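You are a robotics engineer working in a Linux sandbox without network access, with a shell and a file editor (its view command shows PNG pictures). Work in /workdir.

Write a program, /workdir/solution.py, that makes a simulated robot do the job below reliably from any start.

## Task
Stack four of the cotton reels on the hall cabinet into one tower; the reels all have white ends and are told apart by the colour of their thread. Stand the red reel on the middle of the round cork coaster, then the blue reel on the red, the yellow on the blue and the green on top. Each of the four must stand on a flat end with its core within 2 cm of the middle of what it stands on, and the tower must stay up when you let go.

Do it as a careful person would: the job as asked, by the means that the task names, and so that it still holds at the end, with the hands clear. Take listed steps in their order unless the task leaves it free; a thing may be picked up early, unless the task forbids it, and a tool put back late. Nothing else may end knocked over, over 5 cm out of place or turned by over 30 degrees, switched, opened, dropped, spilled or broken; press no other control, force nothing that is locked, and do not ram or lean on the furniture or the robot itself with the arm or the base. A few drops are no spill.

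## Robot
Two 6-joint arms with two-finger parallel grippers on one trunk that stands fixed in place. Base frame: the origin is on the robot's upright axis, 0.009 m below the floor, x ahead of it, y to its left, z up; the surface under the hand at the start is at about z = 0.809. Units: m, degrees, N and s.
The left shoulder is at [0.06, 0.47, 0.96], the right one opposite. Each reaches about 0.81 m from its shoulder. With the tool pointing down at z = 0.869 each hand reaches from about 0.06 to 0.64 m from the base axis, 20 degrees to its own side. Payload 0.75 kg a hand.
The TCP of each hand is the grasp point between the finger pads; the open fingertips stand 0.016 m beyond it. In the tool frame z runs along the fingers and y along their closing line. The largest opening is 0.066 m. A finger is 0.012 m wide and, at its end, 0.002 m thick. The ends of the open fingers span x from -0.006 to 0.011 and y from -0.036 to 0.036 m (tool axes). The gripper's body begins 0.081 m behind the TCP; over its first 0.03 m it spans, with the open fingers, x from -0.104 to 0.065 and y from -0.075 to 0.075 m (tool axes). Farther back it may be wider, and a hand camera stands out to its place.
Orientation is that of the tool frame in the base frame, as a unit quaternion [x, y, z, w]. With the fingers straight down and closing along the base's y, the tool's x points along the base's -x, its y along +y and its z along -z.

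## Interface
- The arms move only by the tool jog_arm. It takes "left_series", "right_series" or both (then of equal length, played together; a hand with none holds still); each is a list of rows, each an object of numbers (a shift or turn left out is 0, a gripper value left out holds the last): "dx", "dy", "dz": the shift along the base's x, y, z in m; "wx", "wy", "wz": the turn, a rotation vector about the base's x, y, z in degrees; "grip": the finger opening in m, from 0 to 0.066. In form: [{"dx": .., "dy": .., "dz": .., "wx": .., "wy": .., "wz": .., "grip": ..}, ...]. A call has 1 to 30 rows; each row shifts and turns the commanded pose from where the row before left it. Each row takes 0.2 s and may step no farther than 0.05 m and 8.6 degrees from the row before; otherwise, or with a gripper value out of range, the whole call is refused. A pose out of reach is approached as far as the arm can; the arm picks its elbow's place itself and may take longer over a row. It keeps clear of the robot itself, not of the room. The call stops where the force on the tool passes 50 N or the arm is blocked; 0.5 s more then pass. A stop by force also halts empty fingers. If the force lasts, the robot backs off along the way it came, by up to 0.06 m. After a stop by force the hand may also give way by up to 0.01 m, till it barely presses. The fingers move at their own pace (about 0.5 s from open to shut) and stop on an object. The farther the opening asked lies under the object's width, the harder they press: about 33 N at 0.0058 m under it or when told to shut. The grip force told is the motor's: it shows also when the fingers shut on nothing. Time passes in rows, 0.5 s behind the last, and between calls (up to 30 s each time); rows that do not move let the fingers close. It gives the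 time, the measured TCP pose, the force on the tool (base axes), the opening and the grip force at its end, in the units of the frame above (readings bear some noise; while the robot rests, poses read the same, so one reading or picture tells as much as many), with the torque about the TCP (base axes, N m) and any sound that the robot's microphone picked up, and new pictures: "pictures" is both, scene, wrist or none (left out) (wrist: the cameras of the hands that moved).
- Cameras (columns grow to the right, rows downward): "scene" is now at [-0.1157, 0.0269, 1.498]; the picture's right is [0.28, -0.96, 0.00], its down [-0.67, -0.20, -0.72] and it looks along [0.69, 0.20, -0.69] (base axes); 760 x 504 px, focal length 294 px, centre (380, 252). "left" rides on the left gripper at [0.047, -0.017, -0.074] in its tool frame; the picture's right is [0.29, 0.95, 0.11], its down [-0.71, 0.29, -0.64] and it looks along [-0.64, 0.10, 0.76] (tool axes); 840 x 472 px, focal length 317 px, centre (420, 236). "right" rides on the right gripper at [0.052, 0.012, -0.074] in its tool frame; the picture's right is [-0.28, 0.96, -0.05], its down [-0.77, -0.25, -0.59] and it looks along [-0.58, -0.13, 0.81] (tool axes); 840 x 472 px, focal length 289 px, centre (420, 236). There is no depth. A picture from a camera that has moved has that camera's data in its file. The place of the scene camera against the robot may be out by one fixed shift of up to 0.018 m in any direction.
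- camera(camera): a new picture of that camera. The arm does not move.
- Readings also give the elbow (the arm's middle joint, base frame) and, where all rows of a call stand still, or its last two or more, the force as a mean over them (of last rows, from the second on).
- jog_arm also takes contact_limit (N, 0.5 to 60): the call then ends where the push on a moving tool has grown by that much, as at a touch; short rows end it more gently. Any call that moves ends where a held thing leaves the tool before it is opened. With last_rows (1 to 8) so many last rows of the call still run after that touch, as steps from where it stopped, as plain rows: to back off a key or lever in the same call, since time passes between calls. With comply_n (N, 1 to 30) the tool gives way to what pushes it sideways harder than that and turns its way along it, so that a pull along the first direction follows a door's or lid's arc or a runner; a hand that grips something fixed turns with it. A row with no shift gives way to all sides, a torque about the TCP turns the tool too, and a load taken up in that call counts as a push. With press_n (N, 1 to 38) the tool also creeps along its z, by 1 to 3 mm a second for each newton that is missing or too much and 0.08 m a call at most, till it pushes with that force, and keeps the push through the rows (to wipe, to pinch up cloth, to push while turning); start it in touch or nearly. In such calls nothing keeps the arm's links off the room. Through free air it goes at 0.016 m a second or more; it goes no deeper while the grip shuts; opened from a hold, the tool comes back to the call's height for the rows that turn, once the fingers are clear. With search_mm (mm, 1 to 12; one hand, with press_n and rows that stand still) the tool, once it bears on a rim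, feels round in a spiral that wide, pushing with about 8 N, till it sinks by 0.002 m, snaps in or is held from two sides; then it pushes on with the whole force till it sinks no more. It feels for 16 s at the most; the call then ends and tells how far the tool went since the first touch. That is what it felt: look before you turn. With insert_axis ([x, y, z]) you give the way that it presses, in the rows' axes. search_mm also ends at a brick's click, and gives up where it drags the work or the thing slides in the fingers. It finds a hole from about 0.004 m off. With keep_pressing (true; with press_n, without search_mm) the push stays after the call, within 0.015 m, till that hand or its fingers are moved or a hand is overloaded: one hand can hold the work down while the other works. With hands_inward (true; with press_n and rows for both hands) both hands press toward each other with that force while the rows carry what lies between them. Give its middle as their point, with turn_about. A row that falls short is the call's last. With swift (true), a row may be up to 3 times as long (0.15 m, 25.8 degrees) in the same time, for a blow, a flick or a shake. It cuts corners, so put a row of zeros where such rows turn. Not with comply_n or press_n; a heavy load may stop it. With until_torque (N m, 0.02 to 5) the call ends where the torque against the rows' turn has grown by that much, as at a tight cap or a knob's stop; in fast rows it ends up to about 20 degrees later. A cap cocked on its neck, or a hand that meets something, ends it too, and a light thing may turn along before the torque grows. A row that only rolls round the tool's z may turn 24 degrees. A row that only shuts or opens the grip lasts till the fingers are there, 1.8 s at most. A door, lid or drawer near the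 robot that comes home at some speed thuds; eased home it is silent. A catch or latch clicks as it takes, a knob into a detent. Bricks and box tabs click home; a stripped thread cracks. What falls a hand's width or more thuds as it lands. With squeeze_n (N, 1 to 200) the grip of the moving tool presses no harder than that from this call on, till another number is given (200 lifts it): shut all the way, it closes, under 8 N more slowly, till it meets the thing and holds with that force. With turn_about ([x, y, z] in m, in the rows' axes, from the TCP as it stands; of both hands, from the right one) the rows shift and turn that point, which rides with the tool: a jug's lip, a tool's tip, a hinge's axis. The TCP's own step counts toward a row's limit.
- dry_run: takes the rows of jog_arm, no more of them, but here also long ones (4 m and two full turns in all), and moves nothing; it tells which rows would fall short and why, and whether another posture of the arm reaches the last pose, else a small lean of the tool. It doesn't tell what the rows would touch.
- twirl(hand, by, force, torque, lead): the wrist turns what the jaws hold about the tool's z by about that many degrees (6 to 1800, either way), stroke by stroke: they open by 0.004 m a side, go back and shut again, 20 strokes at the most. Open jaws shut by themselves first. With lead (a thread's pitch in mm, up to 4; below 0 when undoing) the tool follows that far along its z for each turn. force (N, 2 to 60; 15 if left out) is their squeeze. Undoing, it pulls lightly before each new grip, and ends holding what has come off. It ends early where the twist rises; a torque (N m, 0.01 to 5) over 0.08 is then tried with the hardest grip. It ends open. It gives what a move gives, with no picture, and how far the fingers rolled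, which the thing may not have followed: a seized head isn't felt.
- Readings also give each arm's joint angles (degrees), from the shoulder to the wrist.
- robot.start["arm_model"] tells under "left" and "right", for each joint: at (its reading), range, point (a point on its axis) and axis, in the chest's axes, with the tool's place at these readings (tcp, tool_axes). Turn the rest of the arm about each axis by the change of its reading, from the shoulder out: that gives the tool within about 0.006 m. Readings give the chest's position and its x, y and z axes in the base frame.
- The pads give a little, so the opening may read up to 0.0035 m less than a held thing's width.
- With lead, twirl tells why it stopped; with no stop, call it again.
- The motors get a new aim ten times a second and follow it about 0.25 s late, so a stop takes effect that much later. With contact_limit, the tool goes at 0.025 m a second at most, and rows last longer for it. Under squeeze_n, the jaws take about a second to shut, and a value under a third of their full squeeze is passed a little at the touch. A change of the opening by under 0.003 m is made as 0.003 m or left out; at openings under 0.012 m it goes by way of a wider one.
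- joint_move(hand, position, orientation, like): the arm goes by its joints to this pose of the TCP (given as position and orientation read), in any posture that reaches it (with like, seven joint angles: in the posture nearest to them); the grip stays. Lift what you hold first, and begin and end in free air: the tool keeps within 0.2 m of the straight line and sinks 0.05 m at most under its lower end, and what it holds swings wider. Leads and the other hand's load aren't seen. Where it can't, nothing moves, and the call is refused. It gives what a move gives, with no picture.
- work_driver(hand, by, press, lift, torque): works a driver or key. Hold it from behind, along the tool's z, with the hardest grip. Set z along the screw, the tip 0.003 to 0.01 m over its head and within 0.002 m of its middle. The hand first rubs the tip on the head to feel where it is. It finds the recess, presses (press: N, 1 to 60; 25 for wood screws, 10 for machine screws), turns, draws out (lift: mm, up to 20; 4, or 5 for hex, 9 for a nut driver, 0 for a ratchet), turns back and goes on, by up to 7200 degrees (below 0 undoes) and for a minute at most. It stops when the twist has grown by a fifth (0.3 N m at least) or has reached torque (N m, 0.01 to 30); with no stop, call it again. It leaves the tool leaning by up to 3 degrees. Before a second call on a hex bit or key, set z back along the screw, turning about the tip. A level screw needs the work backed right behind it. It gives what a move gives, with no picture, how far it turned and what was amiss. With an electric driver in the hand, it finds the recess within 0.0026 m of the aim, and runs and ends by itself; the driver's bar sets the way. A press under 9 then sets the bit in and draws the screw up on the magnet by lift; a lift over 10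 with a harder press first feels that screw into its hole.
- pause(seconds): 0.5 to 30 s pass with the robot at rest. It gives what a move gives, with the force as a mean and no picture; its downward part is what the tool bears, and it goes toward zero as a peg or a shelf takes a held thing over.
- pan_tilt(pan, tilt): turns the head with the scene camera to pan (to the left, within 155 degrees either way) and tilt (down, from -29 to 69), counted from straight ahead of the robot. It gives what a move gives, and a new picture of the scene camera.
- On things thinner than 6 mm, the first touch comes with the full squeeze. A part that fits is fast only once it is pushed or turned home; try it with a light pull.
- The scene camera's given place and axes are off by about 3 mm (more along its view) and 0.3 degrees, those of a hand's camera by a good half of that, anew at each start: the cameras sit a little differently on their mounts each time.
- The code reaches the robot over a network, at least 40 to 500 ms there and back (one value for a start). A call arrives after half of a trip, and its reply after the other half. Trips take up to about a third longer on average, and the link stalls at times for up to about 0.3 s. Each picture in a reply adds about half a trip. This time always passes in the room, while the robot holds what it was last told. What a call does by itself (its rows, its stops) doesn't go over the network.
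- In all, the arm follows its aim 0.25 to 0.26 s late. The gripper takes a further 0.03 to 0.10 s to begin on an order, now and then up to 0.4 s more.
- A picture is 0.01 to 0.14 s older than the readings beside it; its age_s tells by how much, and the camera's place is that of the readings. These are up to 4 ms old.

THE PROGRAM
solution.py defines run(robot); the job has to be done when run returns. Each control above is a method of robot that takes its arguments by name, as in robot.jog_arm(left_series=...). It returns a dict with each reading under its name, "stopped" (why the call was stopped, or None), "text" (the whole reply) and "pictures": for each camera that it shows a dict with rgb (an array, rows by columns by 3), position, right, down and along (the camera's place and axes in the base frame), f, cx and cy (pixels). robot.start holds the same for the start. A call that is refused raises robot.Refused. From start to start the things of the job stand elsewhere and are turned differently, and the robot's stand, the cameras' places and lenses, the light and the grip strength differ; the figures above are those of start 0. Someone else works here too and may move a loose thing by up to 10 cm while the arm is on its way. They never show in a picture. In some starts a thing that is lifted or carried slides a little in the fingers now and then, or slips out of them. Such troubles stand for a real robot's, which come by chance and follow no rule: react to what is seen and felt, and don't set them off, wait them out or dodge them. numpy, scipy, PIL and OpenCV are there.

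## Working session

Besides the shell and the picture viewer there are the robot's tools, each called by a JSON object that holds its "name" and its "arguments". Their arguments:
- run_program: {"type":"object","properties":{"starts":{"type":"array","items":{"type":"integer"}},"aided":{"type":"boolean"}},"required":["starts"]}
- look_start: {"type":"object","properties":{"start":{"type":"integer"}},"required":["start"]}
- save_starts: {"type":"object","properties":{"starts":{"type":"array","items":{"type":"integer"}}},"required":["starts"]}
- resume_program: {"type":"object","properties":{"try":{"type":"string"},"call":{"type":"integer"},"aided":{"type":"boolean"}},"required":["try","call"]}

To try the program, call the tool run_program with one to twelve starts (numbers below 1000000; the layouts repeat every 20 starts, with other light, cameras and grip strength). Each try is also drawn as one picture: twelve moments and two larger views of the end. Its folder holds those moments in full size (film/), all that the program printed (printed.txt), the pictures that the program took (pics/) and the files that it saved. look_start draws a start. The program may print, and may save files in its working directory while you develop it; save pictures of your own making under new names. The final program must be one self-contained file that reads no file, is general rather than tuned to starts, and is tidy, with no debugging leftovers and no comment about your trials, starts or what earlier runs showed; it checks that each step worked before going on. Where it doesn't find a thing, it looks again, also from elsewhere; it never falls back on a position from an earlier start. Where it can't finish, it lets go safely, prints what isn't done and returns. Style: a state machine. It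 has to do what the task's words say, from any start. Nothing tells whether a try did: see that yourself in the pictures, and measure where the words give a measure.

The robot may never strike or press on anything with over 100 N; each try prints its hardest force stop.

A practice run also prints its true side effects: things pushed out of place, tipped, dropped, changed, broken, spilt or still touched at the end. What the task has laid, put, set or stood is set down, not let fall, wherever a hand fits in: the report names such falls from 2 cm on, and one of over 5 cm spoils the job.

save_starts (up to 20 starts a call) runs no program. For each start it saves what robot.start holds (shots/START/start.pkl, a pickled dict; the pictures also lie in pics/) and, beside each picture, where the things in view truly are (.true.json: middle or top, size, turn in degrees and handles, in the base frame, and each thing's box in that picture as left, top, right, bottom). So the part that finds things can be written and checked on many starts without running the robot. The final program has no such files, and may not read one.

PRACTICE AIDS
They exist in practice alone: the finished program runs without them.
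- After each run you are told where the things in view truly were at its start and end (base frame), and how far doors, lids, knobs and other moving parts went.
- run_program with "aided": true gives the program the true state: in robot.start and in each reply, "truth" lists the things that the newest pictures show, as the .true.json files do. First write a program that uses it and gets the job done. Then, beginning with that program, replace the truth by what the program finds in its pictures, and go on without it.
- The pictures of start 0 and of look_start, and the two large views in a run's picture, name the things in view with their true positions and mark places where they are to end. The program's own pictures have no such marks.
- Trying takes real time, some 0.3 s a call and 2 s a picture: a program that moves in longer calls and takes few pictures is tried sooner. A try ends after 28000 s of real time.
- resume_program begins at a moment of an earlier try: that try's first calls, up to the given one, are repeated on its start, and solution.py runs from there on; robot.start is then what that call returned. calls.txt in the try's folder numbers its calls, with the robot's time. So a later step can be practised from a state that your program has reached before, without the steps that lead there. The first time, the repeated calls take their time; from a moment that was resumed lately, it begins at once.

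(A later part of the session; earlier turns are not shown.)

```bash
cd /workdir; ls runs/002_start0; head -c 7500 runs/002_start0/printed.txt | cut -c1-170; python - <<'E'
import pickle,numpy as np
from PIL import Image,ImageDraw
L=pickle.load(open('runs/002_start0/log.pkl','rb'))
ids=[2,4,5,9,22,25,29,31,51,53,58,62]
W=Image.new('RGB',(630*3,354*4))
for j,i in enumerate(ids):
    t,h,_,_,o=L[i];im=Image.fromarray(o['pictures'][h]['rgb']).resize((630,354));ImageDraw.Draw(im).text((5,340),f'{i} {t}',fill='yellow')
    W.paste(im,(630*(j%3),354*(j//3)))
W.save('dev/w.png')
E
```

```text
calls.txt
film
film.png
log.pkl
pics
printed.txt
solution.py
/workdir/runs/002_start0
[array([ 0.319, -0.101,  0.824]), array([ 0.373, -0.043,  0.824]), array([0.293, 0.155, 0.824]), array([0.52 , 0.19 , 0.824]), array([0.352, 0.298, 0.824])]
0 park l cmd [0.3  0.35 1.05] err mm [ 0.  -1.8  3.2] deg [-0.4  0.7 -0.2] F [9.5, -6.7, 5.2] w 0.066 
1 high r cmd [ 0.3091 -0.1151  0.9686] err mm [-0.5 -0.1 -3.5] deg [-0.7  1.3  0.4] F [9.7, 12.9, -0.4] w 0.066 
2 pre r cmd [ 0.3162 -0.1056  0.8857] err mm [-0.6 -1.6 10.7] deg [0.8 0.3 0.5] F [-0.3, 1.9, 7.1] w 0.066 
3 at r cmd [ 0.3196 -0.0994  0.8213] err mm [ 0.7 -1.7 10.2] deg [0.7 0.3 0.1] F [2.3, 1.3, 6.3] w 0.066 
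4 at2 r cmd [ 0.3183 -0.0993  0.8218] err mm [ 1.4 -1.9  9.1] deg [0.8 0.3 0.2] F [4.0, 1.3, 6.8] w 0.066 
5 shut r cmd [ 0.3183 -0.0993  0.8218] err mm [ 0.2 -0.9  9.1] deg [0.8 0.4 0.6] F [5.7, 1.8, 4.2] w 0.0257 
time_s: 15.3
left_position: [0.2999, 0.3482, 1.0532]
left_orientation: [0.173, 0.982, -0.02, 0.08]
left_ft_force: [9.0, -6.8, 6.0]
left_mean force: [9.54, -6.76, 6.21]
left_ft_torque: [0.26, 0.3, 0.05]
left_gripper_width: 0.066
left_grasp_force: 0.1
left_joint angles: [27.3, -23.1, 0.0, 114.8, -0.5, 79.0, 7.3]
left_elbow: [0.0042, 0.4992, 1.259]
right_position: [0.3185, -0.1002, 0.8309]
right_orientation: [-0.442, 0.844, 0.148, 0.266]
right_ft_force: [5.7, 1.8, 4.2]
right_mean force: [3.2, 0.95, 4.21]
right_ft_torque: [-0.25, 0.35, 0.04]
right_gripper_width: 0.0257
right_grasp_force: 18.0
right_joint angles: [54.5, 17.7, 0.0, 123.7, 21.9, 3.5, -22.2]
right_elbow: [0.146, -0.3501, 1.2279]
right joints allow a turn about the tool's z of: [210.0, -170.0]
chest position: [-0.0001, 0.0, 0.9601]
chest axes: [[1.0, 0.0, 0.0001], [0.0, 1.0, 0.0], [-0.0001, 0.0, 1.0]]
head pan, tilt: [16.4, 43.9]
6 lift r cmd [ 0.3183 -0.0993  0.9718] err mm [ -0.8  -2.3 -11.8] deg [-1.3  1.7  0.5] F [1.4, -1.3, -10.3] w 0.0257 
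    held [0.313, -0.1, 0.953] 2 -tcp [-4.5  1.6 -7. ]
7 over r cmd [0.417  0.074  0.9718] err mm [ 1.3 -3.8  0.3] deg [-0.   1.   0.3] F [-15.7, -24.5, -6.3] w 0.0257 
    held [0.414, 0.072, 0.965] 1 -tcp [-4.3  1.8 -7.1]
8 gap0.03 r cmd [0.42   0.076  0.8668] err mm [ 0.6 -1.6  4.6] deg [0.2 0.9 0.4] F [4.1, 7.0, 5.8] w 0.0257 
    held [0.415, 0.077, 0.864] 1 -tcp [-5.6  2.6 -7.4]
9 gap0.015 r cmd [0.422  0.073  0.8478] err mm [-1.1 -0.1  6.8] deg [0.4 0.7 0.5] F [2.2, 3.8, 6.2] w 0.0257 
    held [0.415, 0.075, 0.847] 1 -tcp [-5.9  2.1 -7.6]
10 gap0.015 r cmd [0.424  0.072  0.8458] err mm [-1.4 -0.3  6.7] deg [0.4 0.7 0.5] F [1.2, 2.4, 5.3] w 0.0257 
    held [0.417, 0.074, 0.845] 1 -tcp [-5.6  2.3 -7.5]
11 gap0.008 r cmd [0.424  0.072  0.8388] err mm [-1.  -1.   7.9] deg [0.4 0.7 0.5] F [1.9, 5.1, 5.1] w 0.0255 
    held [0.417, 0.073, 0.839] 1 -tcp [-6.   2.  -7.7]
12 gap0.003 r cmd [0.424  0.073  0.8328] err mm [-1.  -2.3  5.2] deg [0.1 1.  0.6] F [-4.0, -4.0, 5.0] w 0.0255 
    held [0.417, 0.073, 0.831] 1 -tcp [-6.   2.3 -7. ]
13 gap0 r cmd [0.424  0.074  0.8318] err mm [-1.2 -3.5  5.2] deg [0.1 1.  0.6] F [-5.1, -5.7, 5.2] w 0.0255 
    held [0.417, 0.073, 0.83] 1 -tcp [-5.8  2.5 -7. ]
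14 open r cmd [0.424  0.074  0.8318] err mm [-0.4 -3.5  5.6] deg [0.1 0.7 0.7] F [-2.0, -4.7, 3.6] w 0.0445 
    held [0.417, 0.073, 0.83] 0 -tcp [-6.6  2.5 -7.4]
15 back r cmd [0.4114 0.0548 0.8945] err mm [ -1.   -2.4 -20.9] deg [-1.2  1.8  0.7] F [15.1, 20.3, -5.1] w 0.0655 
    held [0.416, 0.071, 0.83] 0 -tcp [  5.6  18.6 -43.6]
16 up r cmd [0.4114 0.0548 1.02  ] err mm [  0.1  -0.  -25.2] deg [-1.9  2.2  0.9] F [-1.0, -2.5, -8.6] w 0.0655 
17 high r cmd [ 0.3628 -0.0569  0.9686] err mm [ 0.1  2.  -9.8] deg [-1.2  1.8  0.9] F [11.7, 16.4, 0.2] w 0.0655 
18 pre r cmd [ 0.3695 -0.0496  0.892 ] err mm [-0.6  1.1 10.9] deg [0.6 0.5 0.6] F [1.2, 3.3, 6.5] w 0.0655 
19 at r cmd [ 0.3736 -0.0441  0.8211] err mm [-1.2  0.1  8.6] deg [0.6 0.6 0.8] F [-0.2, 1.7, 6.8] w 0.0655 
20 at2 r cmd [ 0.3742 -0.0431  0.8234] err mm [-1.7 -1.1  6.3] deg [0.5 0.7 0.8] F [-3.0, -3.1, 1.3] w 0.0655 
21 shut r cmd [ 0.3742 -0.0431  0.8234] err mm [-1.5 -1.2  6.3] deg [0.6 0.8 0.2] F [-4.9, -7.0, 3.9] w 0.026 
22 lift r cmd [ 0.3742 -0.0431  0.9734] err mm [ -1.6  -2.6 -18. ] deg [-1.6  2.3  1. ] F [-0.3, 0.5, -9.8] w 0.026 
    held [0.369, -0.043, 0.95] 3 -tcp [-3.6  2.7 -5.4]
23 over r cmd [0.417  0.074  0.9734] err mm [-0.9 -3.1 -0.4] deg [0.2 0.7 0.3] F [-15.4, -23.7, -4.7] w 0.026 
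    held [0.412, 0.074, 0.967] 1 -tcp [-4.1  3.1 -6. ]
24 gap0.03 r cmd [0.422  0.074  0.8964] err mm [-1.9  0.   8.3] deg [0.8 0.5 0.6] F [2.2, 4.7, 6.0] w 0.0257 
    held [0.415, 0.077, 0.899] 1 -tcp [-5.1  3.  -5.7]
25 gap0.015 r cmd [0.424  0.071  0.8724] err mm [-2.4  0.1  6.8] deg [0.8 0.5 0.6] F [1.4, 3.8, 5.8] w 0.0257 
    held [0.417, 0.074, 0.873] 1 -tcp [-4.6  2.9 -6.2]
26 gap0.015 r cmd [0.424  0.071  0.8744] err mm [-2.4  0.1  4.8] deg [0.8 0.5 0.6] F [-0.3, 1.5, 4.7] w 0.0257 
    held [0.417, 0.074, 0.873] 1 -tcp [-4.6  2.9 -6.2]
27 gap0.008 r cmd [0.424  0.071  0.8694] err mm [-2.  -0.2  5.7] deg [0.6 0.6 0.7] F [-2.1, -0.8, 5.0] w 0.0257 
    held [0.417, 0.074, 0.869] 1 -tcp [-5.   3.2 -6.1]
28 gap0.003 r cmd [0.424  0.071  0.8634] err mm [-1.7  0.1  7.1] deg [0.8 0.4 0.6] F [2.0, 5.2, 6.1] w 0.0257 
    held [0.417, 0.075, 0.865] 1 -tcp [-5.3  3.9 -5.5]
29 gap0 r cmd [0.424  0.07   0.8584] err mm [-1.3 -0.1  7.3] deg [0.8 0.4 0.6] F [2.7, 4.2, 6.2] w 0.0257 
    held [0.418, 0.074, 0.86] 1 -tcp [-4.7  4.1 -5.7]
30 open r cmd [0.424  0.07   0.8584] err mm [-1.  -0.6  4.8] deg [0.5 0.4 0.8] F [-3.7, -8.0, 3.4] w 0.0447 
    held [0.418, 0.074, 0.86] 0 -tcp [-5.   4.6 -3.2]
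31 back r cmd [0.4114 0.0508 0.9211] err mm [ -2.6  -0.8 -20. ] deg [-1.2  1.6  1. ] F [15.5, 21.2, -3.6] w 0.0658 
    held [0.418, 0.074, 0.86] 0 -tcp [  9.2  24.  -41.1]
32 up r cmd [0.4114 0.0508 1.02  ] err mm [ -1.5   1.1 -24.3] deg [-1.8  2.   1. ] F [-1.9, -2.7, -9.0] w 0.0658 
33 park r cmd [ 0.3  -0.35  1.05] err mm [3.1 2.7 7.4] deg [0.7 0.6 0.3] F [9.1, 5.4, 2.4] w 0.0658 
34 high l cmd [0.2869 0.1632 0.9722] err mm [-1.1  3.5  4.3] deg [-0.1  1.   0.1] F [-6.9, 11.2, -1.2] w 0.066 
35 pre l cmd [0.2921 0.1543 0.8791] err mm [-1.   0.1  8.2] deg [-0.8  0.5 -0.3] F [1.9, -1.5, 7.2] w 0.066 
36 at l cmd [0.294  0.1549 0.8238] err mm [-2.2 -0.3  7.9] deg [-0.9  0.5 -0.6] F [0.8, -3.6, 7.0] w 0.066 
37 at2 l cmd [0.2952 0.1553 0.8241] err mm [-3.1  0.1  7.2] deg [-0.7  0.6 -0.5] F [-2.5, 0.3, 5.6] w 0.066 
38 shut l cmd [0.2952 0.1553 0.8241] err mm [-1.7  0.3  7.2] deg [-0.9  0.3 -0.4] F [-3.5, 3.3, 3.9] w 0.026 
39 lift l cmd [0.2952 0.1553 0.9741] err mm [-4.4  1.6 -8.2] deg [ 0.8  1.9 -0.6] F [0.0, -1.0, -9.5] w 0.026 
    held [0.29, 0.157, 0.959] 2 -tcp [-0.8  0.1 -6.9]
40 over l cmd [0.417  0.074  0.9741] err mm [-4.4 -0.3  1.1] deg [-0.5  0.7 -0.7] F [-12.2, 13.0, -4.6] w 0.0257 
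    held [0.411, 0.075, 0.967] 2 -tcp [-1.6  1.3 -8.2]
41 gap0.03 l cmd [0.423  0.073  0.9271] err mm [-2.4 -1.3  6.1] deg [-0.7  0.3 -0.5] F [2.0, -3.1, 6.5] w 0.0257 
    held [0.42, 0.072, 0.925] 3 -tcp [-0.6  0.3 -8.2]
42 gap0.015 l cmd [0.42   0.075  0.9071] err mm [-2.8  0.6  6.1] deg [-0.7  0.3 -0.5] F [1.3, -2.8, 6.1] w 0.0257 
    held [0.417, 0.076, 0.905] 3 -tcp [-0.2  0.4 -8.2]
43 gap0.015 l cmd [0.42   0.073  0.9071] err mm [-3.2  2.5  2.6] deg [-0.5  0.5 -0.5] F [-4.9, 6.1, 1.9] w 0.0257 
    held [0.416, 0.076, 0.902] 2 -tcp [-0.8  0.5 -7.7]
44 gap0.008 l cmd [0.421  0.071  0.9031] err mm [-3.9  4.   1.4] deg [-0.3  0.8 -0.4] F [-10.5, 11.7, 0.3] w 0.0257 
    held [0.416, 0.076, 0.896] 2 -tcp [-1.1 
```

View /workdir/dev/w.png

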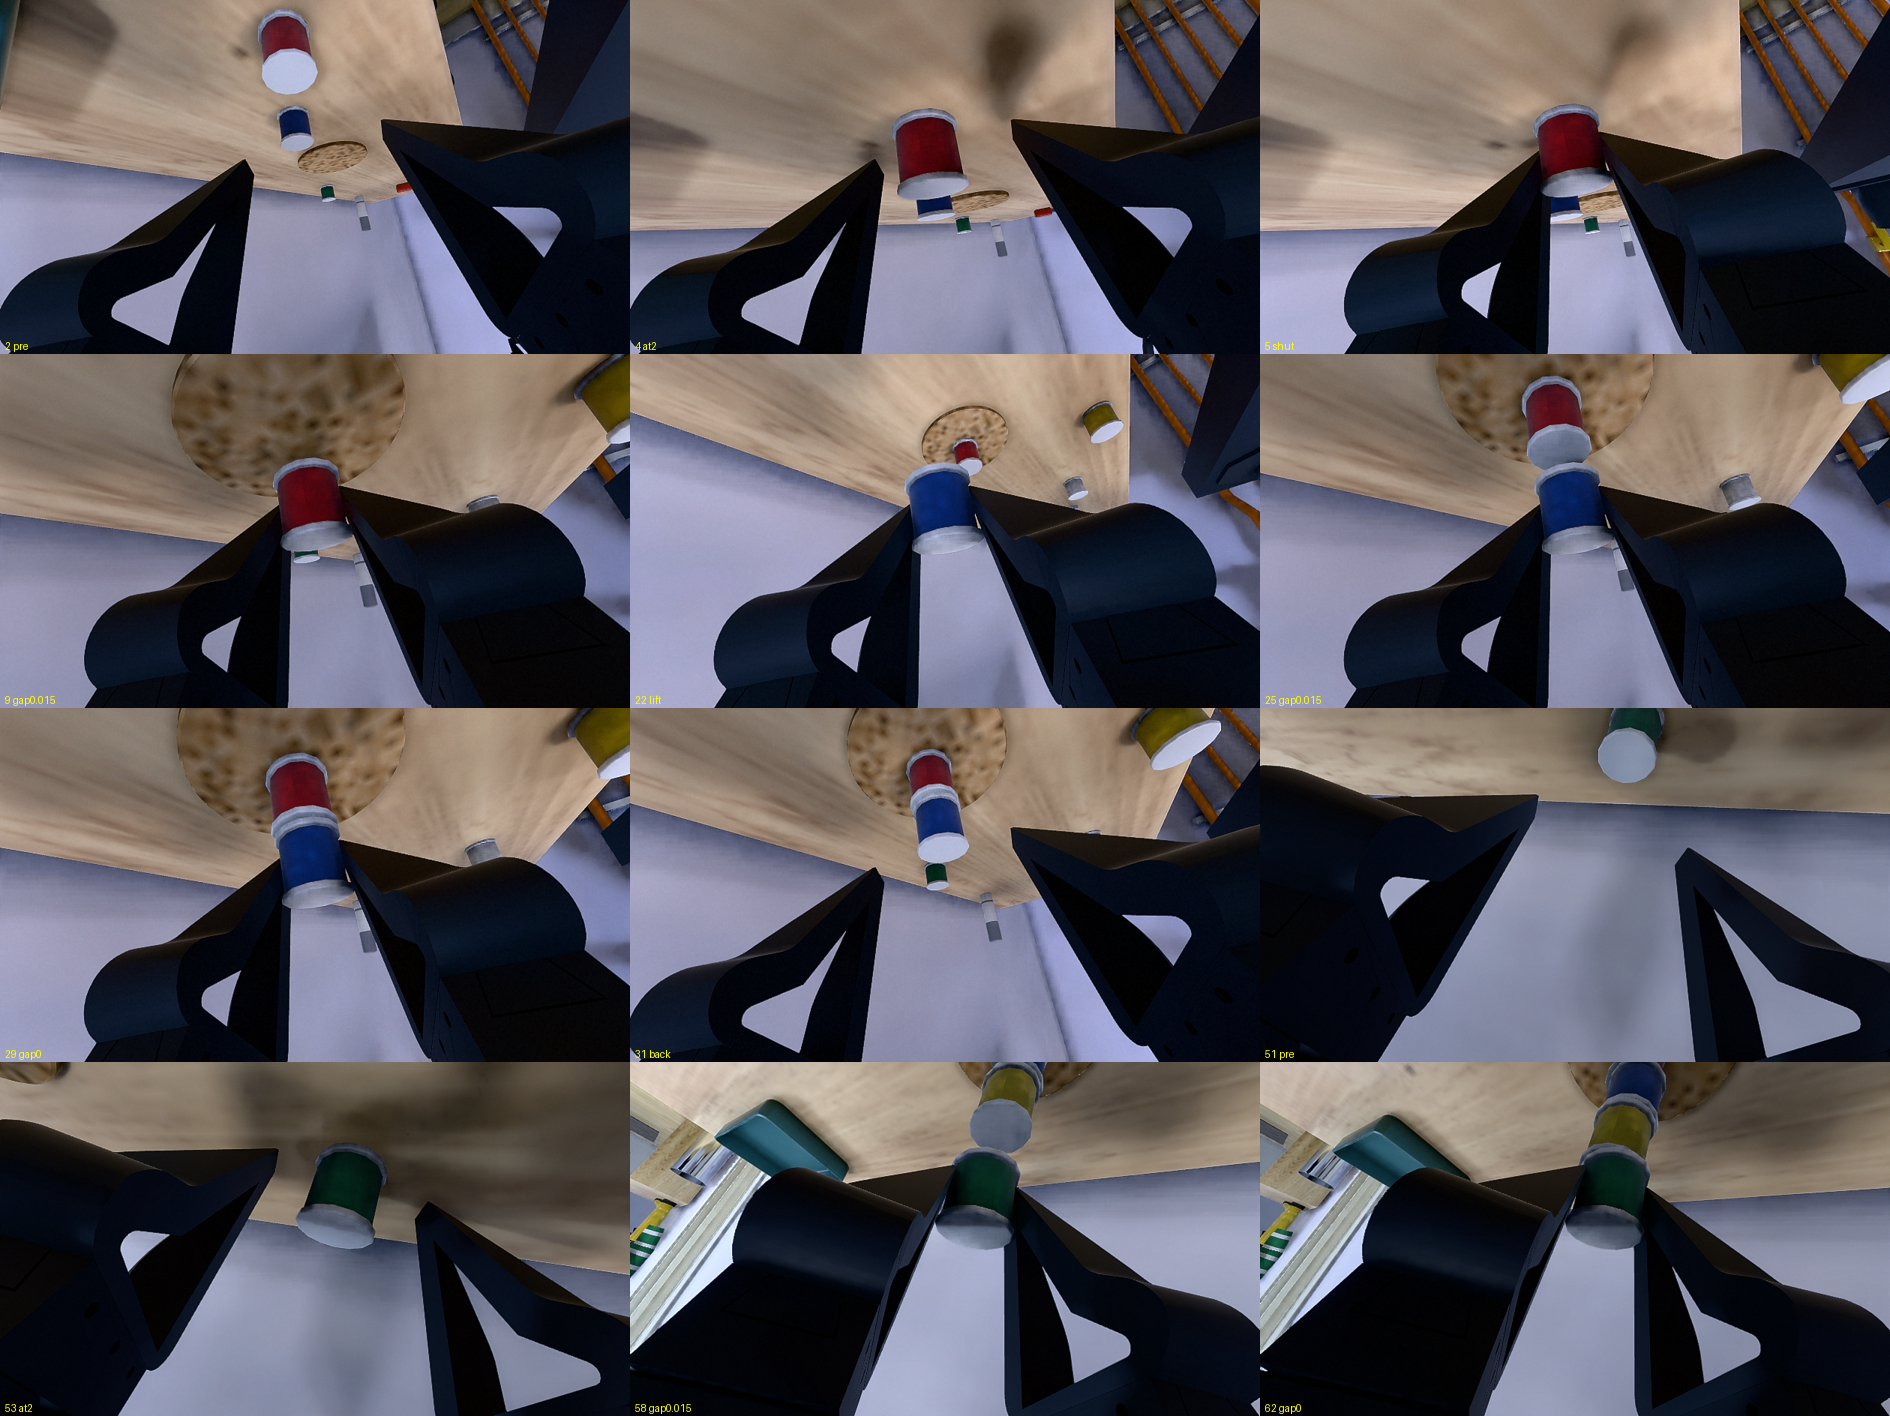

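```bash
cd /workdir; cp solution.py dev/exp1.py; python - <<'E'
import pickle,numpy as np
from PIL import Image,ImageDraw
L=pickle.load(open('runs/002_start0/log.pkl','rb'))
W=Image.new('RGB',(400*4,1000))
for j,(i,cx) in enumerate([(4,400),(25,410),(39,480),(60,490)]):
    t,h,_,_,o=L[i];im=Image.fromarray(o['pictures'][h]['rgb']).crop((cx-70,0,cx+70,300)).resize((400,857),Image.BICUBIC).rotate(180)
    W.paste(im,(400*j,0))
W.crop((0,0,1600,857)).save('dev/w.png')
print(L[25][4].keys()); print(L[25][4]['truth'][:2] if isinstance(L[25][4]['truth'],list) else L[25][4]['truth'])
E
head -8 runs/002_start0/calls.txt | cut -c1-200; du -sh runs/002_start0; df -h . | tail -1
```

```text
dict_keys(['stopped', 'text', 'time_s', 'left_position', 'left_orientation', 'left_ft_force', 'left_mean force', 'left_ft_torque', 'left_gripper_width', 'left_grasp_force', 'left_joint angles', 'left_elbow', 'right_position', 'right_orientation', 'right_ft_force', 'right_mean force', 'right_ft_torque', 'right_gripper_width', 'right_grasp_force', 'right_joint angles', 'right_elbow', "right joints allow a turn about the tool's z of", 'chest position', 'chest axes', 'head pan, tilt', 'truth', 'pictures'])
[{'name': 'cotton reel', 'centre': [0.416, 0.071, 0.83], 'size': [0.03, 0.03, 0.03], 'yaw': -81.0, 'tilt': 0, 'foot_top_z': [0.815, 0.845]}, {'name': 'coaster', 'centre': [0.416, 0.072, 0.812], 'size': [0.1, 0.1, 0.006], 'yaw': 87.0, 'tilt': 0, 'foot_top_z': [0.809, 0.815]}]
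1 2.5 s jog_arm
2 5.8 s jog_arm
3 8.4 s jog_arm
4 11.0 s jog_arm
5 12.5 s jog_arm
6 15.3 s jog_arm
7 18.2 s jog_arm
8 21.5 s jog_arm
120M	runs/002_start0
/dev/vda        252G  1.6G   80G   2% /
```

View /workdir/dev/w.png

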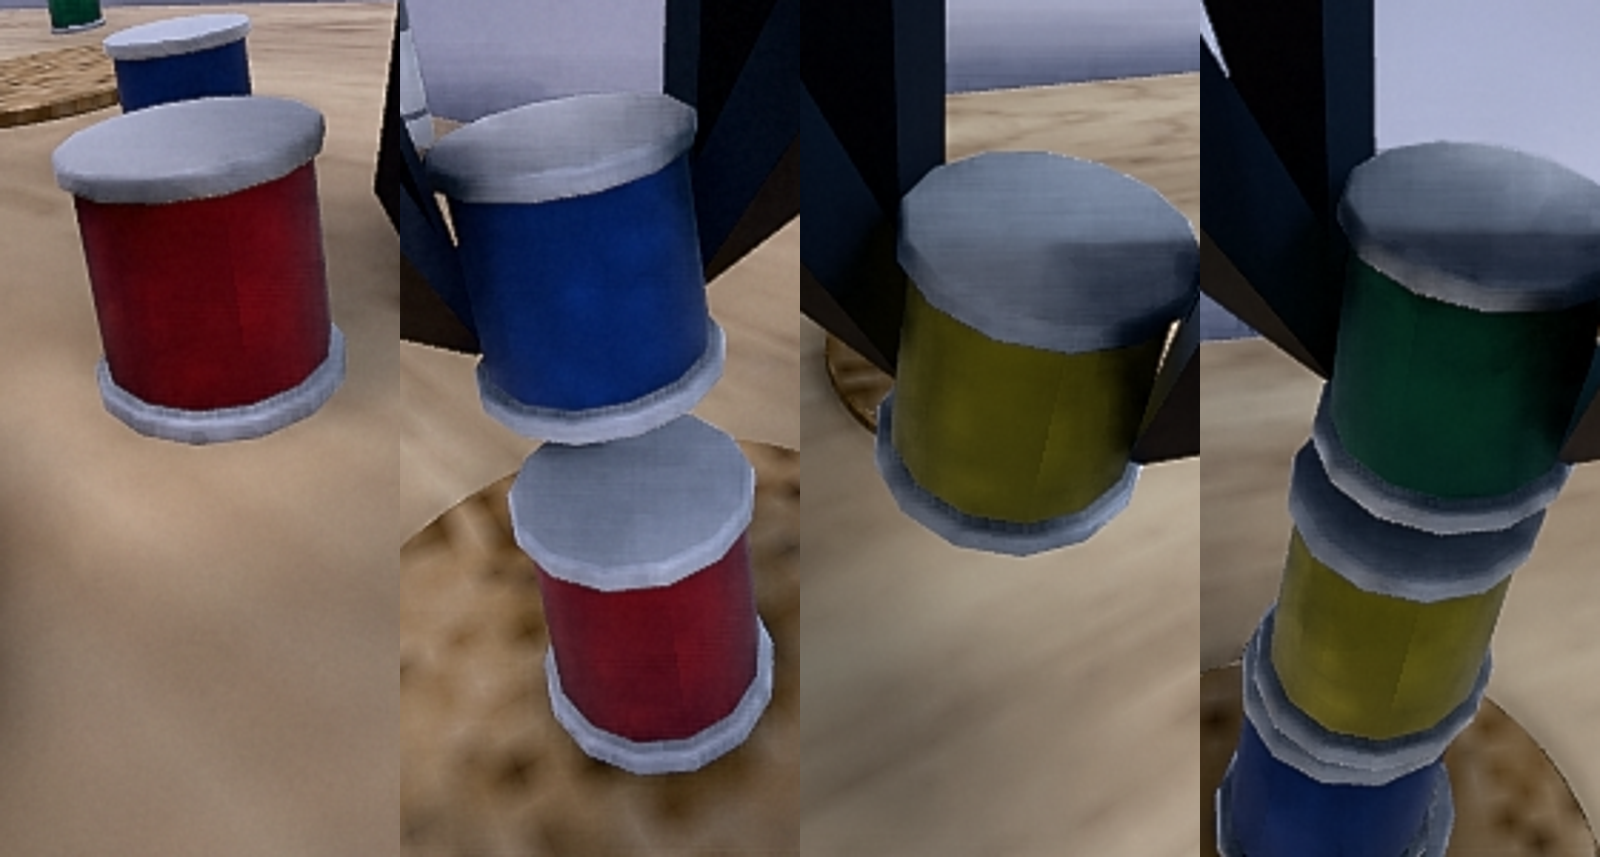

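```bash
cd /workdir; ls runs/002_start0/film; cat > solution.py <<'E'
exec(open('/workdir/dev/exp1.py').read().split('def run(')[0]) if False else None
E
python - <<'E'
src=open('dev/exp1.py').read().split('def run(')[0]
src+='''
def run(robot):
    A={h:Arm(robot,h) for h in('left','right')};Z=np.array([0,0,1.])
    try:
        o=robot.pan_tilt(pan=0,tilt=45);print(o['pictures']['scene']['position'])
        A['left'].go([.28,.42,1.08],ori(-12,15),tag='park')
        a=A['right']
        a.go([.28,-.42,1.08],ori(12,15),tag='park',pics='both')
        a.go([.2,-.05,1.15],ori(72,20),tag='a')
        # closing axis along the line of sight of the scene camera
        y=np.array([-.707,0,.707]);z=np.array([0,1.,0])*.8+np.array([-.707,0,-.707])*.6;R=np.c_[np.cross(y,z),y,z]
        a.go([.08,.06,1.2],R,tag='side',pics='scene')
        a.go(a.cp,R@Ro.from_euler('z',90,degrees=True).as_matrix(),tag='front',pics='scene')
        a.go(a.cp,R,tag='side')
        a.go(a.cp,R@Ro.from_euler('z',-90,degrees=True).as_matrix(),tag='front',pics='scene')
        a.go(a.cp,R,tag='side')
        a.go([.33,-.1,1.0],ori(54,20),tag='nat')
        for yaw,pit in [(54,42),(54,20),(20,20),(20,42),(54,42),(85,42),(85,20),(54,20),(54,-25),(120,-25),(120,45),(54,20)]:
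            o=a.go([.33,-.1,.93],ori(yaw,pit),tag=f'{yaw},{pit}');print('     ',o['right_joint angles'],o['time_s'])
        print(robot.dry_run(right_series=[{'dx':.1,'dy':.1},{'dx':.1,'dy':.1},{'dx':.1,'dy':.1}]))
    finally:
        pickle.dump(LOG,open('log.pkl','wb'))
'''
open('solution.py','w').write(src)
E
```

```text
00_0s.png
01_11s.png
02_31s.png
03_41s.png
04_54s.png
05_66s.png
06_80s.png
07_92s.png
08_104s.png
09_114s.png
10_135s.png
11_146s.png
```

{"name": "run_program", "arguments": {"starts": [2], "aided": true}}

```text
start 2: the program ran to its end; ended at 63 s after 23 calls; force stops 0; side effects: none; picture: runs/003_start2/film.png
truly, at the start (base frame, m): cotton reel middle [0.394, -0.134, 0.821], turned -154.0 degrees; coaster middle [0.423, 0.05, 0.809], turned -87.0 degrees; cotton reel middle [0.537, -0.015, 0.821], turned -119.0 degrees; cotton reel middle [0.304, 0.139, 0.821], turned -111.0 degrees; cotton reel middle [0.462, 0.205, 0.821], turned -126.0 degrees; key bowl middle [0.455, -0.307, 0.821], turned 131.0 degrees; cotton reel middle [0.365, 0.272, 0.821], turned 88.0 degrees; meter key middle [0.4, 0.376, 0.815], turned 96.0 degrees; ball sleeve middle [0.552, 0.388, 0.874], turned 23.0 degrees; top hall cabinet drawer middle [0.379, 0.051, 0.642], slid to 0.0 (shut 0.0, open 0.208)
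truly, at the end (base frame, m): cotton reel middle [0.394, -0.134, 0.821], turned -154.0 degrees; coaster middle [0.423, 0.05, 0.809], turned -87.0 degrees; cotton reel middle [0.537, -0.015, 0.821], turned -119.0 degrees; cotton reel middle [0.304, 0.139, 0.821], turned -111.0 degrees; cotton reel middle [0.462, 0.205, 0.821], turned -126.0 degrees; key bowl middle [0.455, -0.307, 0.821], turned 131.0 degrees; meter key middle [0.4, 0.376, 0.815], turned 96.0 degrees; cotton reel middle [0.365, 0.272, 0.821], turned 88.0 degrees; top hall cabinet drawer middle [0.379, 0.051, 0.642], slid to 0.0 (shut 0.0, open 0.208); ball sleeve middle [0.552, 0.388, 0.874], turned 23.0 degrees
truly, parts that move: top hall cabinet drawer slides from 0 (shut) to 208 (open) mm: 0 at the start, 0 to 0 on the way, 0 at the end; room thermostat dial turns from 0 (shut) to 240 (open) degrees: 60 at the start, 60 to 60 on the way, 60 at the end
54,20 r cmd [ 0.33 -0.1   0.93] err mm [-1.6 -0.1 -8.3] deg [-0.9  1.6  0.5] F [10.2, 13.2, 0.2] w 0.066 
      [53.6, 12.5, 0.0, 102.9, 1.4, 46.3, -1.6] 50.4
17 54,-25 r cmd [ 0.33 -0.1   0.93] err mm [-1.6  0.2  2.2] deg [ 0.5  0.8 -0.2] F [-14.9, -20.2, -4.1] w 0.066 
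      [53.7, 41.6, 0.0, 54.5, 0.9, 109.1, -0.2] 53.0
18 120,-25 r cmd [ 0.33 -0.1   0.93] err mm [ -1.6   0.2 -10.9] deg [-2.2  2.3 -0.9] F [11.0, 20.1, 0.8] w 0.066 
      [62.6, 34.2, 0.0, 70.5, -19.8, 92.5, -55.1] 56.3
19 120,45 r cmd [ 0.33 -0.1   0.93] err mm [-0.5  1.7  1.4] deg [-0.5  1.1  0.4] F [4.7, 5.1, 1.9] w 0.066 
      [36.1, 21.2, 0.0, 97.9, 50.2, 67.0, -107.2] 59.8
20 54,20 r cmd [ 0.33 -0.1   0.93] err mm [-2.1 -2.6 -3.7] deg [-0.3  1.1  0.1] F [-4.0, -8.5, -5.9] w 0.066 
      [53.5, 11.4, 0.0, 103.7, 1.2, 45.9, -1.2] 63.3
{'stopped': None, 'text': 'right hand would fall short: row 2, 3 (row 2: the arm is stretched; short by 0.086 m and 0.0 degrees; no clear posture reaches the last pose from here)', 'right hand would fall short': 'row 2, 3 (row 2: the arm is stretched; short by 0.086 m and 0.0 degrees; no clear posture reaches the last pose from here)', 'truth': [{'name': 'cotton reel', 'centre': [0.394, -0.134, 0.821], 'size': [0.03, 0.03, 0.03], 'yaw': -154.0, 'tilt': 0, 'foot_top_z': [0.806, 0.836]}, {'name': 'coaster', 'centre': [0.423, 0.05, 0.809], 'size': [0.1, 0.1, 0.006], 'yaw': -87.0, 'tilt': 0, 'foot_top_z': [0.806, 0.812]}, {'name': 'cotton reel', 'centre': [0.304, 0.139, 0.821], 'size': [0.03, 0.03, 0.03], 'yaw': -111.0, 'tilt': 0, 'foot_top_z': [0.806, 0.836]}, {'name': 'cotton reel', 'centre': [0.462, 0.205, 0.821], 'size': [0.03, 0.03, 0.03], 'yaw': -126.0, 'tilt': 0, 'foot_top_z': [0.806, 0.836]}, {'name': 'key bowl', 'centre': [0.455, -0.307, 0.821], 'size': [0.16, 0.12, 0.03], 'yaw': 131.0, 'tilt': 0, 'foot_top_z': [0.806, 0.836]}, {'name': 'meter key', 'centre': [0.4, 0.376, 0.815], 'size': [0.032, 0.018, 0.078], 'yaw': 96.0, 'tilt': 90, 'foot_top_z': [0.806, 0.824]}, {'name': 'cotton reel', 'centre': [0.365, 0.272, 0.821], 'size':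 [0.03, 0.03, 0.03], 'yaw': 88.0, 'tilt': 0, 'foot_top_z': [0.806, 0.836]}, {'name': 'top hall cabinet drawer', 'centre': [0.379, 0.051, 0.642], 'handles': [[0.263, 0.056, 0.666]], 'moves': 'slides', 'axis': [-1.0, 0.04, 0.0], 'now': 0.0, 'shut_open': [0.0, 0.208]}, {'name': 'ball sleeve', 'centre': [0.552, 0.388, 0.874], 'size': [0.046, 0.046, 0.135], 'yaw': 23.0, 'tilt': 0, 'foot_top_z': [0.806, 0.941]}], 'pictures': {}}
```

```bash
cd /workdir; head -24 runs/003_start2/printed.txt | cut -c1-150; python - <<'E'
import pickle,numpy as np
from PIL import Image,ImageDraw
from scipy.spatial.transform import Rotation as Ro
L=pickle.load(open('runs/003_start2/log.pkl','rb'))
P=[o for t,h,_,_,o in L if 'scene' in o['pictures']]
W=Image.new('RGB',(760*2,504*2))
for j,o in enumerate(P):
    c=o['pictures']['scene'];im=Image.fromarray(c['rgb'])
    if j:
        S=2;im=im.resize((760*S,504*S),Image.BICUBIC).point(lambda v:int(255*(v/255)**.6));d=ImageDraw.Draw(im)
        R=Ro.from_quat(o['right_orientation']).as_matrix();p=np.array(o['right_position'])
        def pr(q):
            v=R@q+p-c['position'];return (S*(c['cx']+c['f']*v@c['right']/(v@c['along'])),S*(c['cy']+c['f']*v@c['down']/(v@c['along'])))
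        for a in np.arange(-.1,.101,.02):
            for z in np.arange(-.2,.021,.02):
                u,v=pr(np.array([a,0,z] if j==1 else [0,a,z]));d.ellipse((u-1,v-1,u+1,v+1),fill='red' if abs(a)<1e-6 or abs(z)<1e-6 else 'yellow')
        u,v=pr(np.array([0,0,-.09]));im=im.crop((u-380,v-252,u+380,v+252))
    W.paste(im,(760*(j%2),504*(j//2)))
W.save('dev/w.png')
E
```

```text
[-0.1129  0.0001  1.4965]
0 park l cmd [0.28 0.42 1.08] err mm [ 0.4 -0.6  3.2] deg [-0.4  0.7 -0.1] F [8.1, -4.0, 8.4] w 0.066 
1 park r cmd [ 0.28 -0.42  1.08] err mm [1.5 2.9 5.9] deg [0.6 0.3 0. ] F [9.1, 5.6, 4.4] w 0.066 
2 a r cmd [ 0.2  -0.05  1.15] err mm [1.4 0.5 3.1] deg [ 0.1  0.8 -0.5] F [-5.3, -15.3, -13.7] w 0.066 
3 side r cmd [0.08 0.06 1.2 ] err mm [1.8 1.9 3.7] deg [-0.1  0.4 -0.1] F [1.7, 2.2, 5.8] w 0.066 
4 front r cmd [0.08 0.06 1.2 ] err mm [ 1.3  3.2 -3.8] deg [-1.3 -0.3 -1.1] F [-1.3, -9.4, -7.2] w 0.066 
5 side r cmd [0.08 0.06 1.2 ] err mm [-0.3  3.1  1.3] deg [-0.   0.7 -0.1] F [-1.8, -2.1, -0.3] w 0.066 
6 front r cmd [0.08 0.06 1.2 ] err mm [-0.3  1.6  0.2] deg [-1.5  0.8  1.2] F [-3.5, -14.3, -8.1] w 0.066 
7 side r cmd [0.08 0.06 1.2 ] err mm [ 2.6  5.4 -4. ] deg [-0.4  0.6  0.1] F [2.5, 6.9, 3.7] w 0.066 
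8 nat r cmd [ 0.33 -0.1   1.  ] err mm [-1.4  2.4  7. ] deg [0.8 0.8 0.6] F [0.8, 2.8, 6.2] w 0.066 
9 54,42 r cmd [ 0.33 -0.1   0.93] err mm [-1.9  1.5 -3.5] deg [-0.6  1.4  0.9] F [6.3, 10.7, -0.2] w 0.066 
      [53.5, 4.9, 0.0, 121.0, 6.2, 13.5, -6.6] 35.8
10 54,20 r cmd [ 0.33 -0.1   0.93] err mm [-2.7 -1.9  2.2] deg [0.4 0.7 0.3] F [-9.2, -12.0, -2.8] w 0.066 
      [53.6, 10.6, 0.0, 103.8, 1.3, 45.7, -1.3] 37.6
11 20,20 r cmd [ 0.33 -0.1   0.93] err mm [-1.9 -2.2  2.2] deg [0.4 0.2 0.2] F [-7.0, -13.4, -2.3] w 0.066 
      [59.2, 12.7, 0.0, 100.8, -15.6, 51.5, 47.1] 39.9
12 20,42 r cmd [ 0.33 -0.1   0.93] err mm [ 0.  -0.7 -7.2] deg [-1.   0.4  0.3] F [7.1, 13.6, -2.2] w 0.066 
      [65.9, 10.1, 0.0, 115.0, -53.4, 36.5, 84.4] 41.7
13 54,42 r cmd [ 0.33 -0.1   0.93] err mm [-2.1  1.2 -6.8] deg [-0.8  1.3  0.8] F [6.7, 12.0, -1.9] w 0.066 
      [53.7, 5.2, 0.0, 121.3, 5.1, 13.0, -5.5] 44.0
14 85,42 r cmd [ 0.33 -0.1   0.93] err mm [-3.7 -1.2  2.5] deg [0.  1.3 0.6] F [-10.7, -7.6, 0.1] w 0.066 
      [42.3, 8.1, 0.0, 115.8, 53.1, 36.0, -81.7] 46.2
15 85,20 r cmd [ 0.33 -0.1   0.93] err mm [-2.  -1.8  2.2] deg [0.4 1.3 0.3] F [-9.6, -12.5, -2.9] w 0.066 
      [48.2, 13.0, 0.0, 100.5, 16.7, 52.0, -45.5] 48.0
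```

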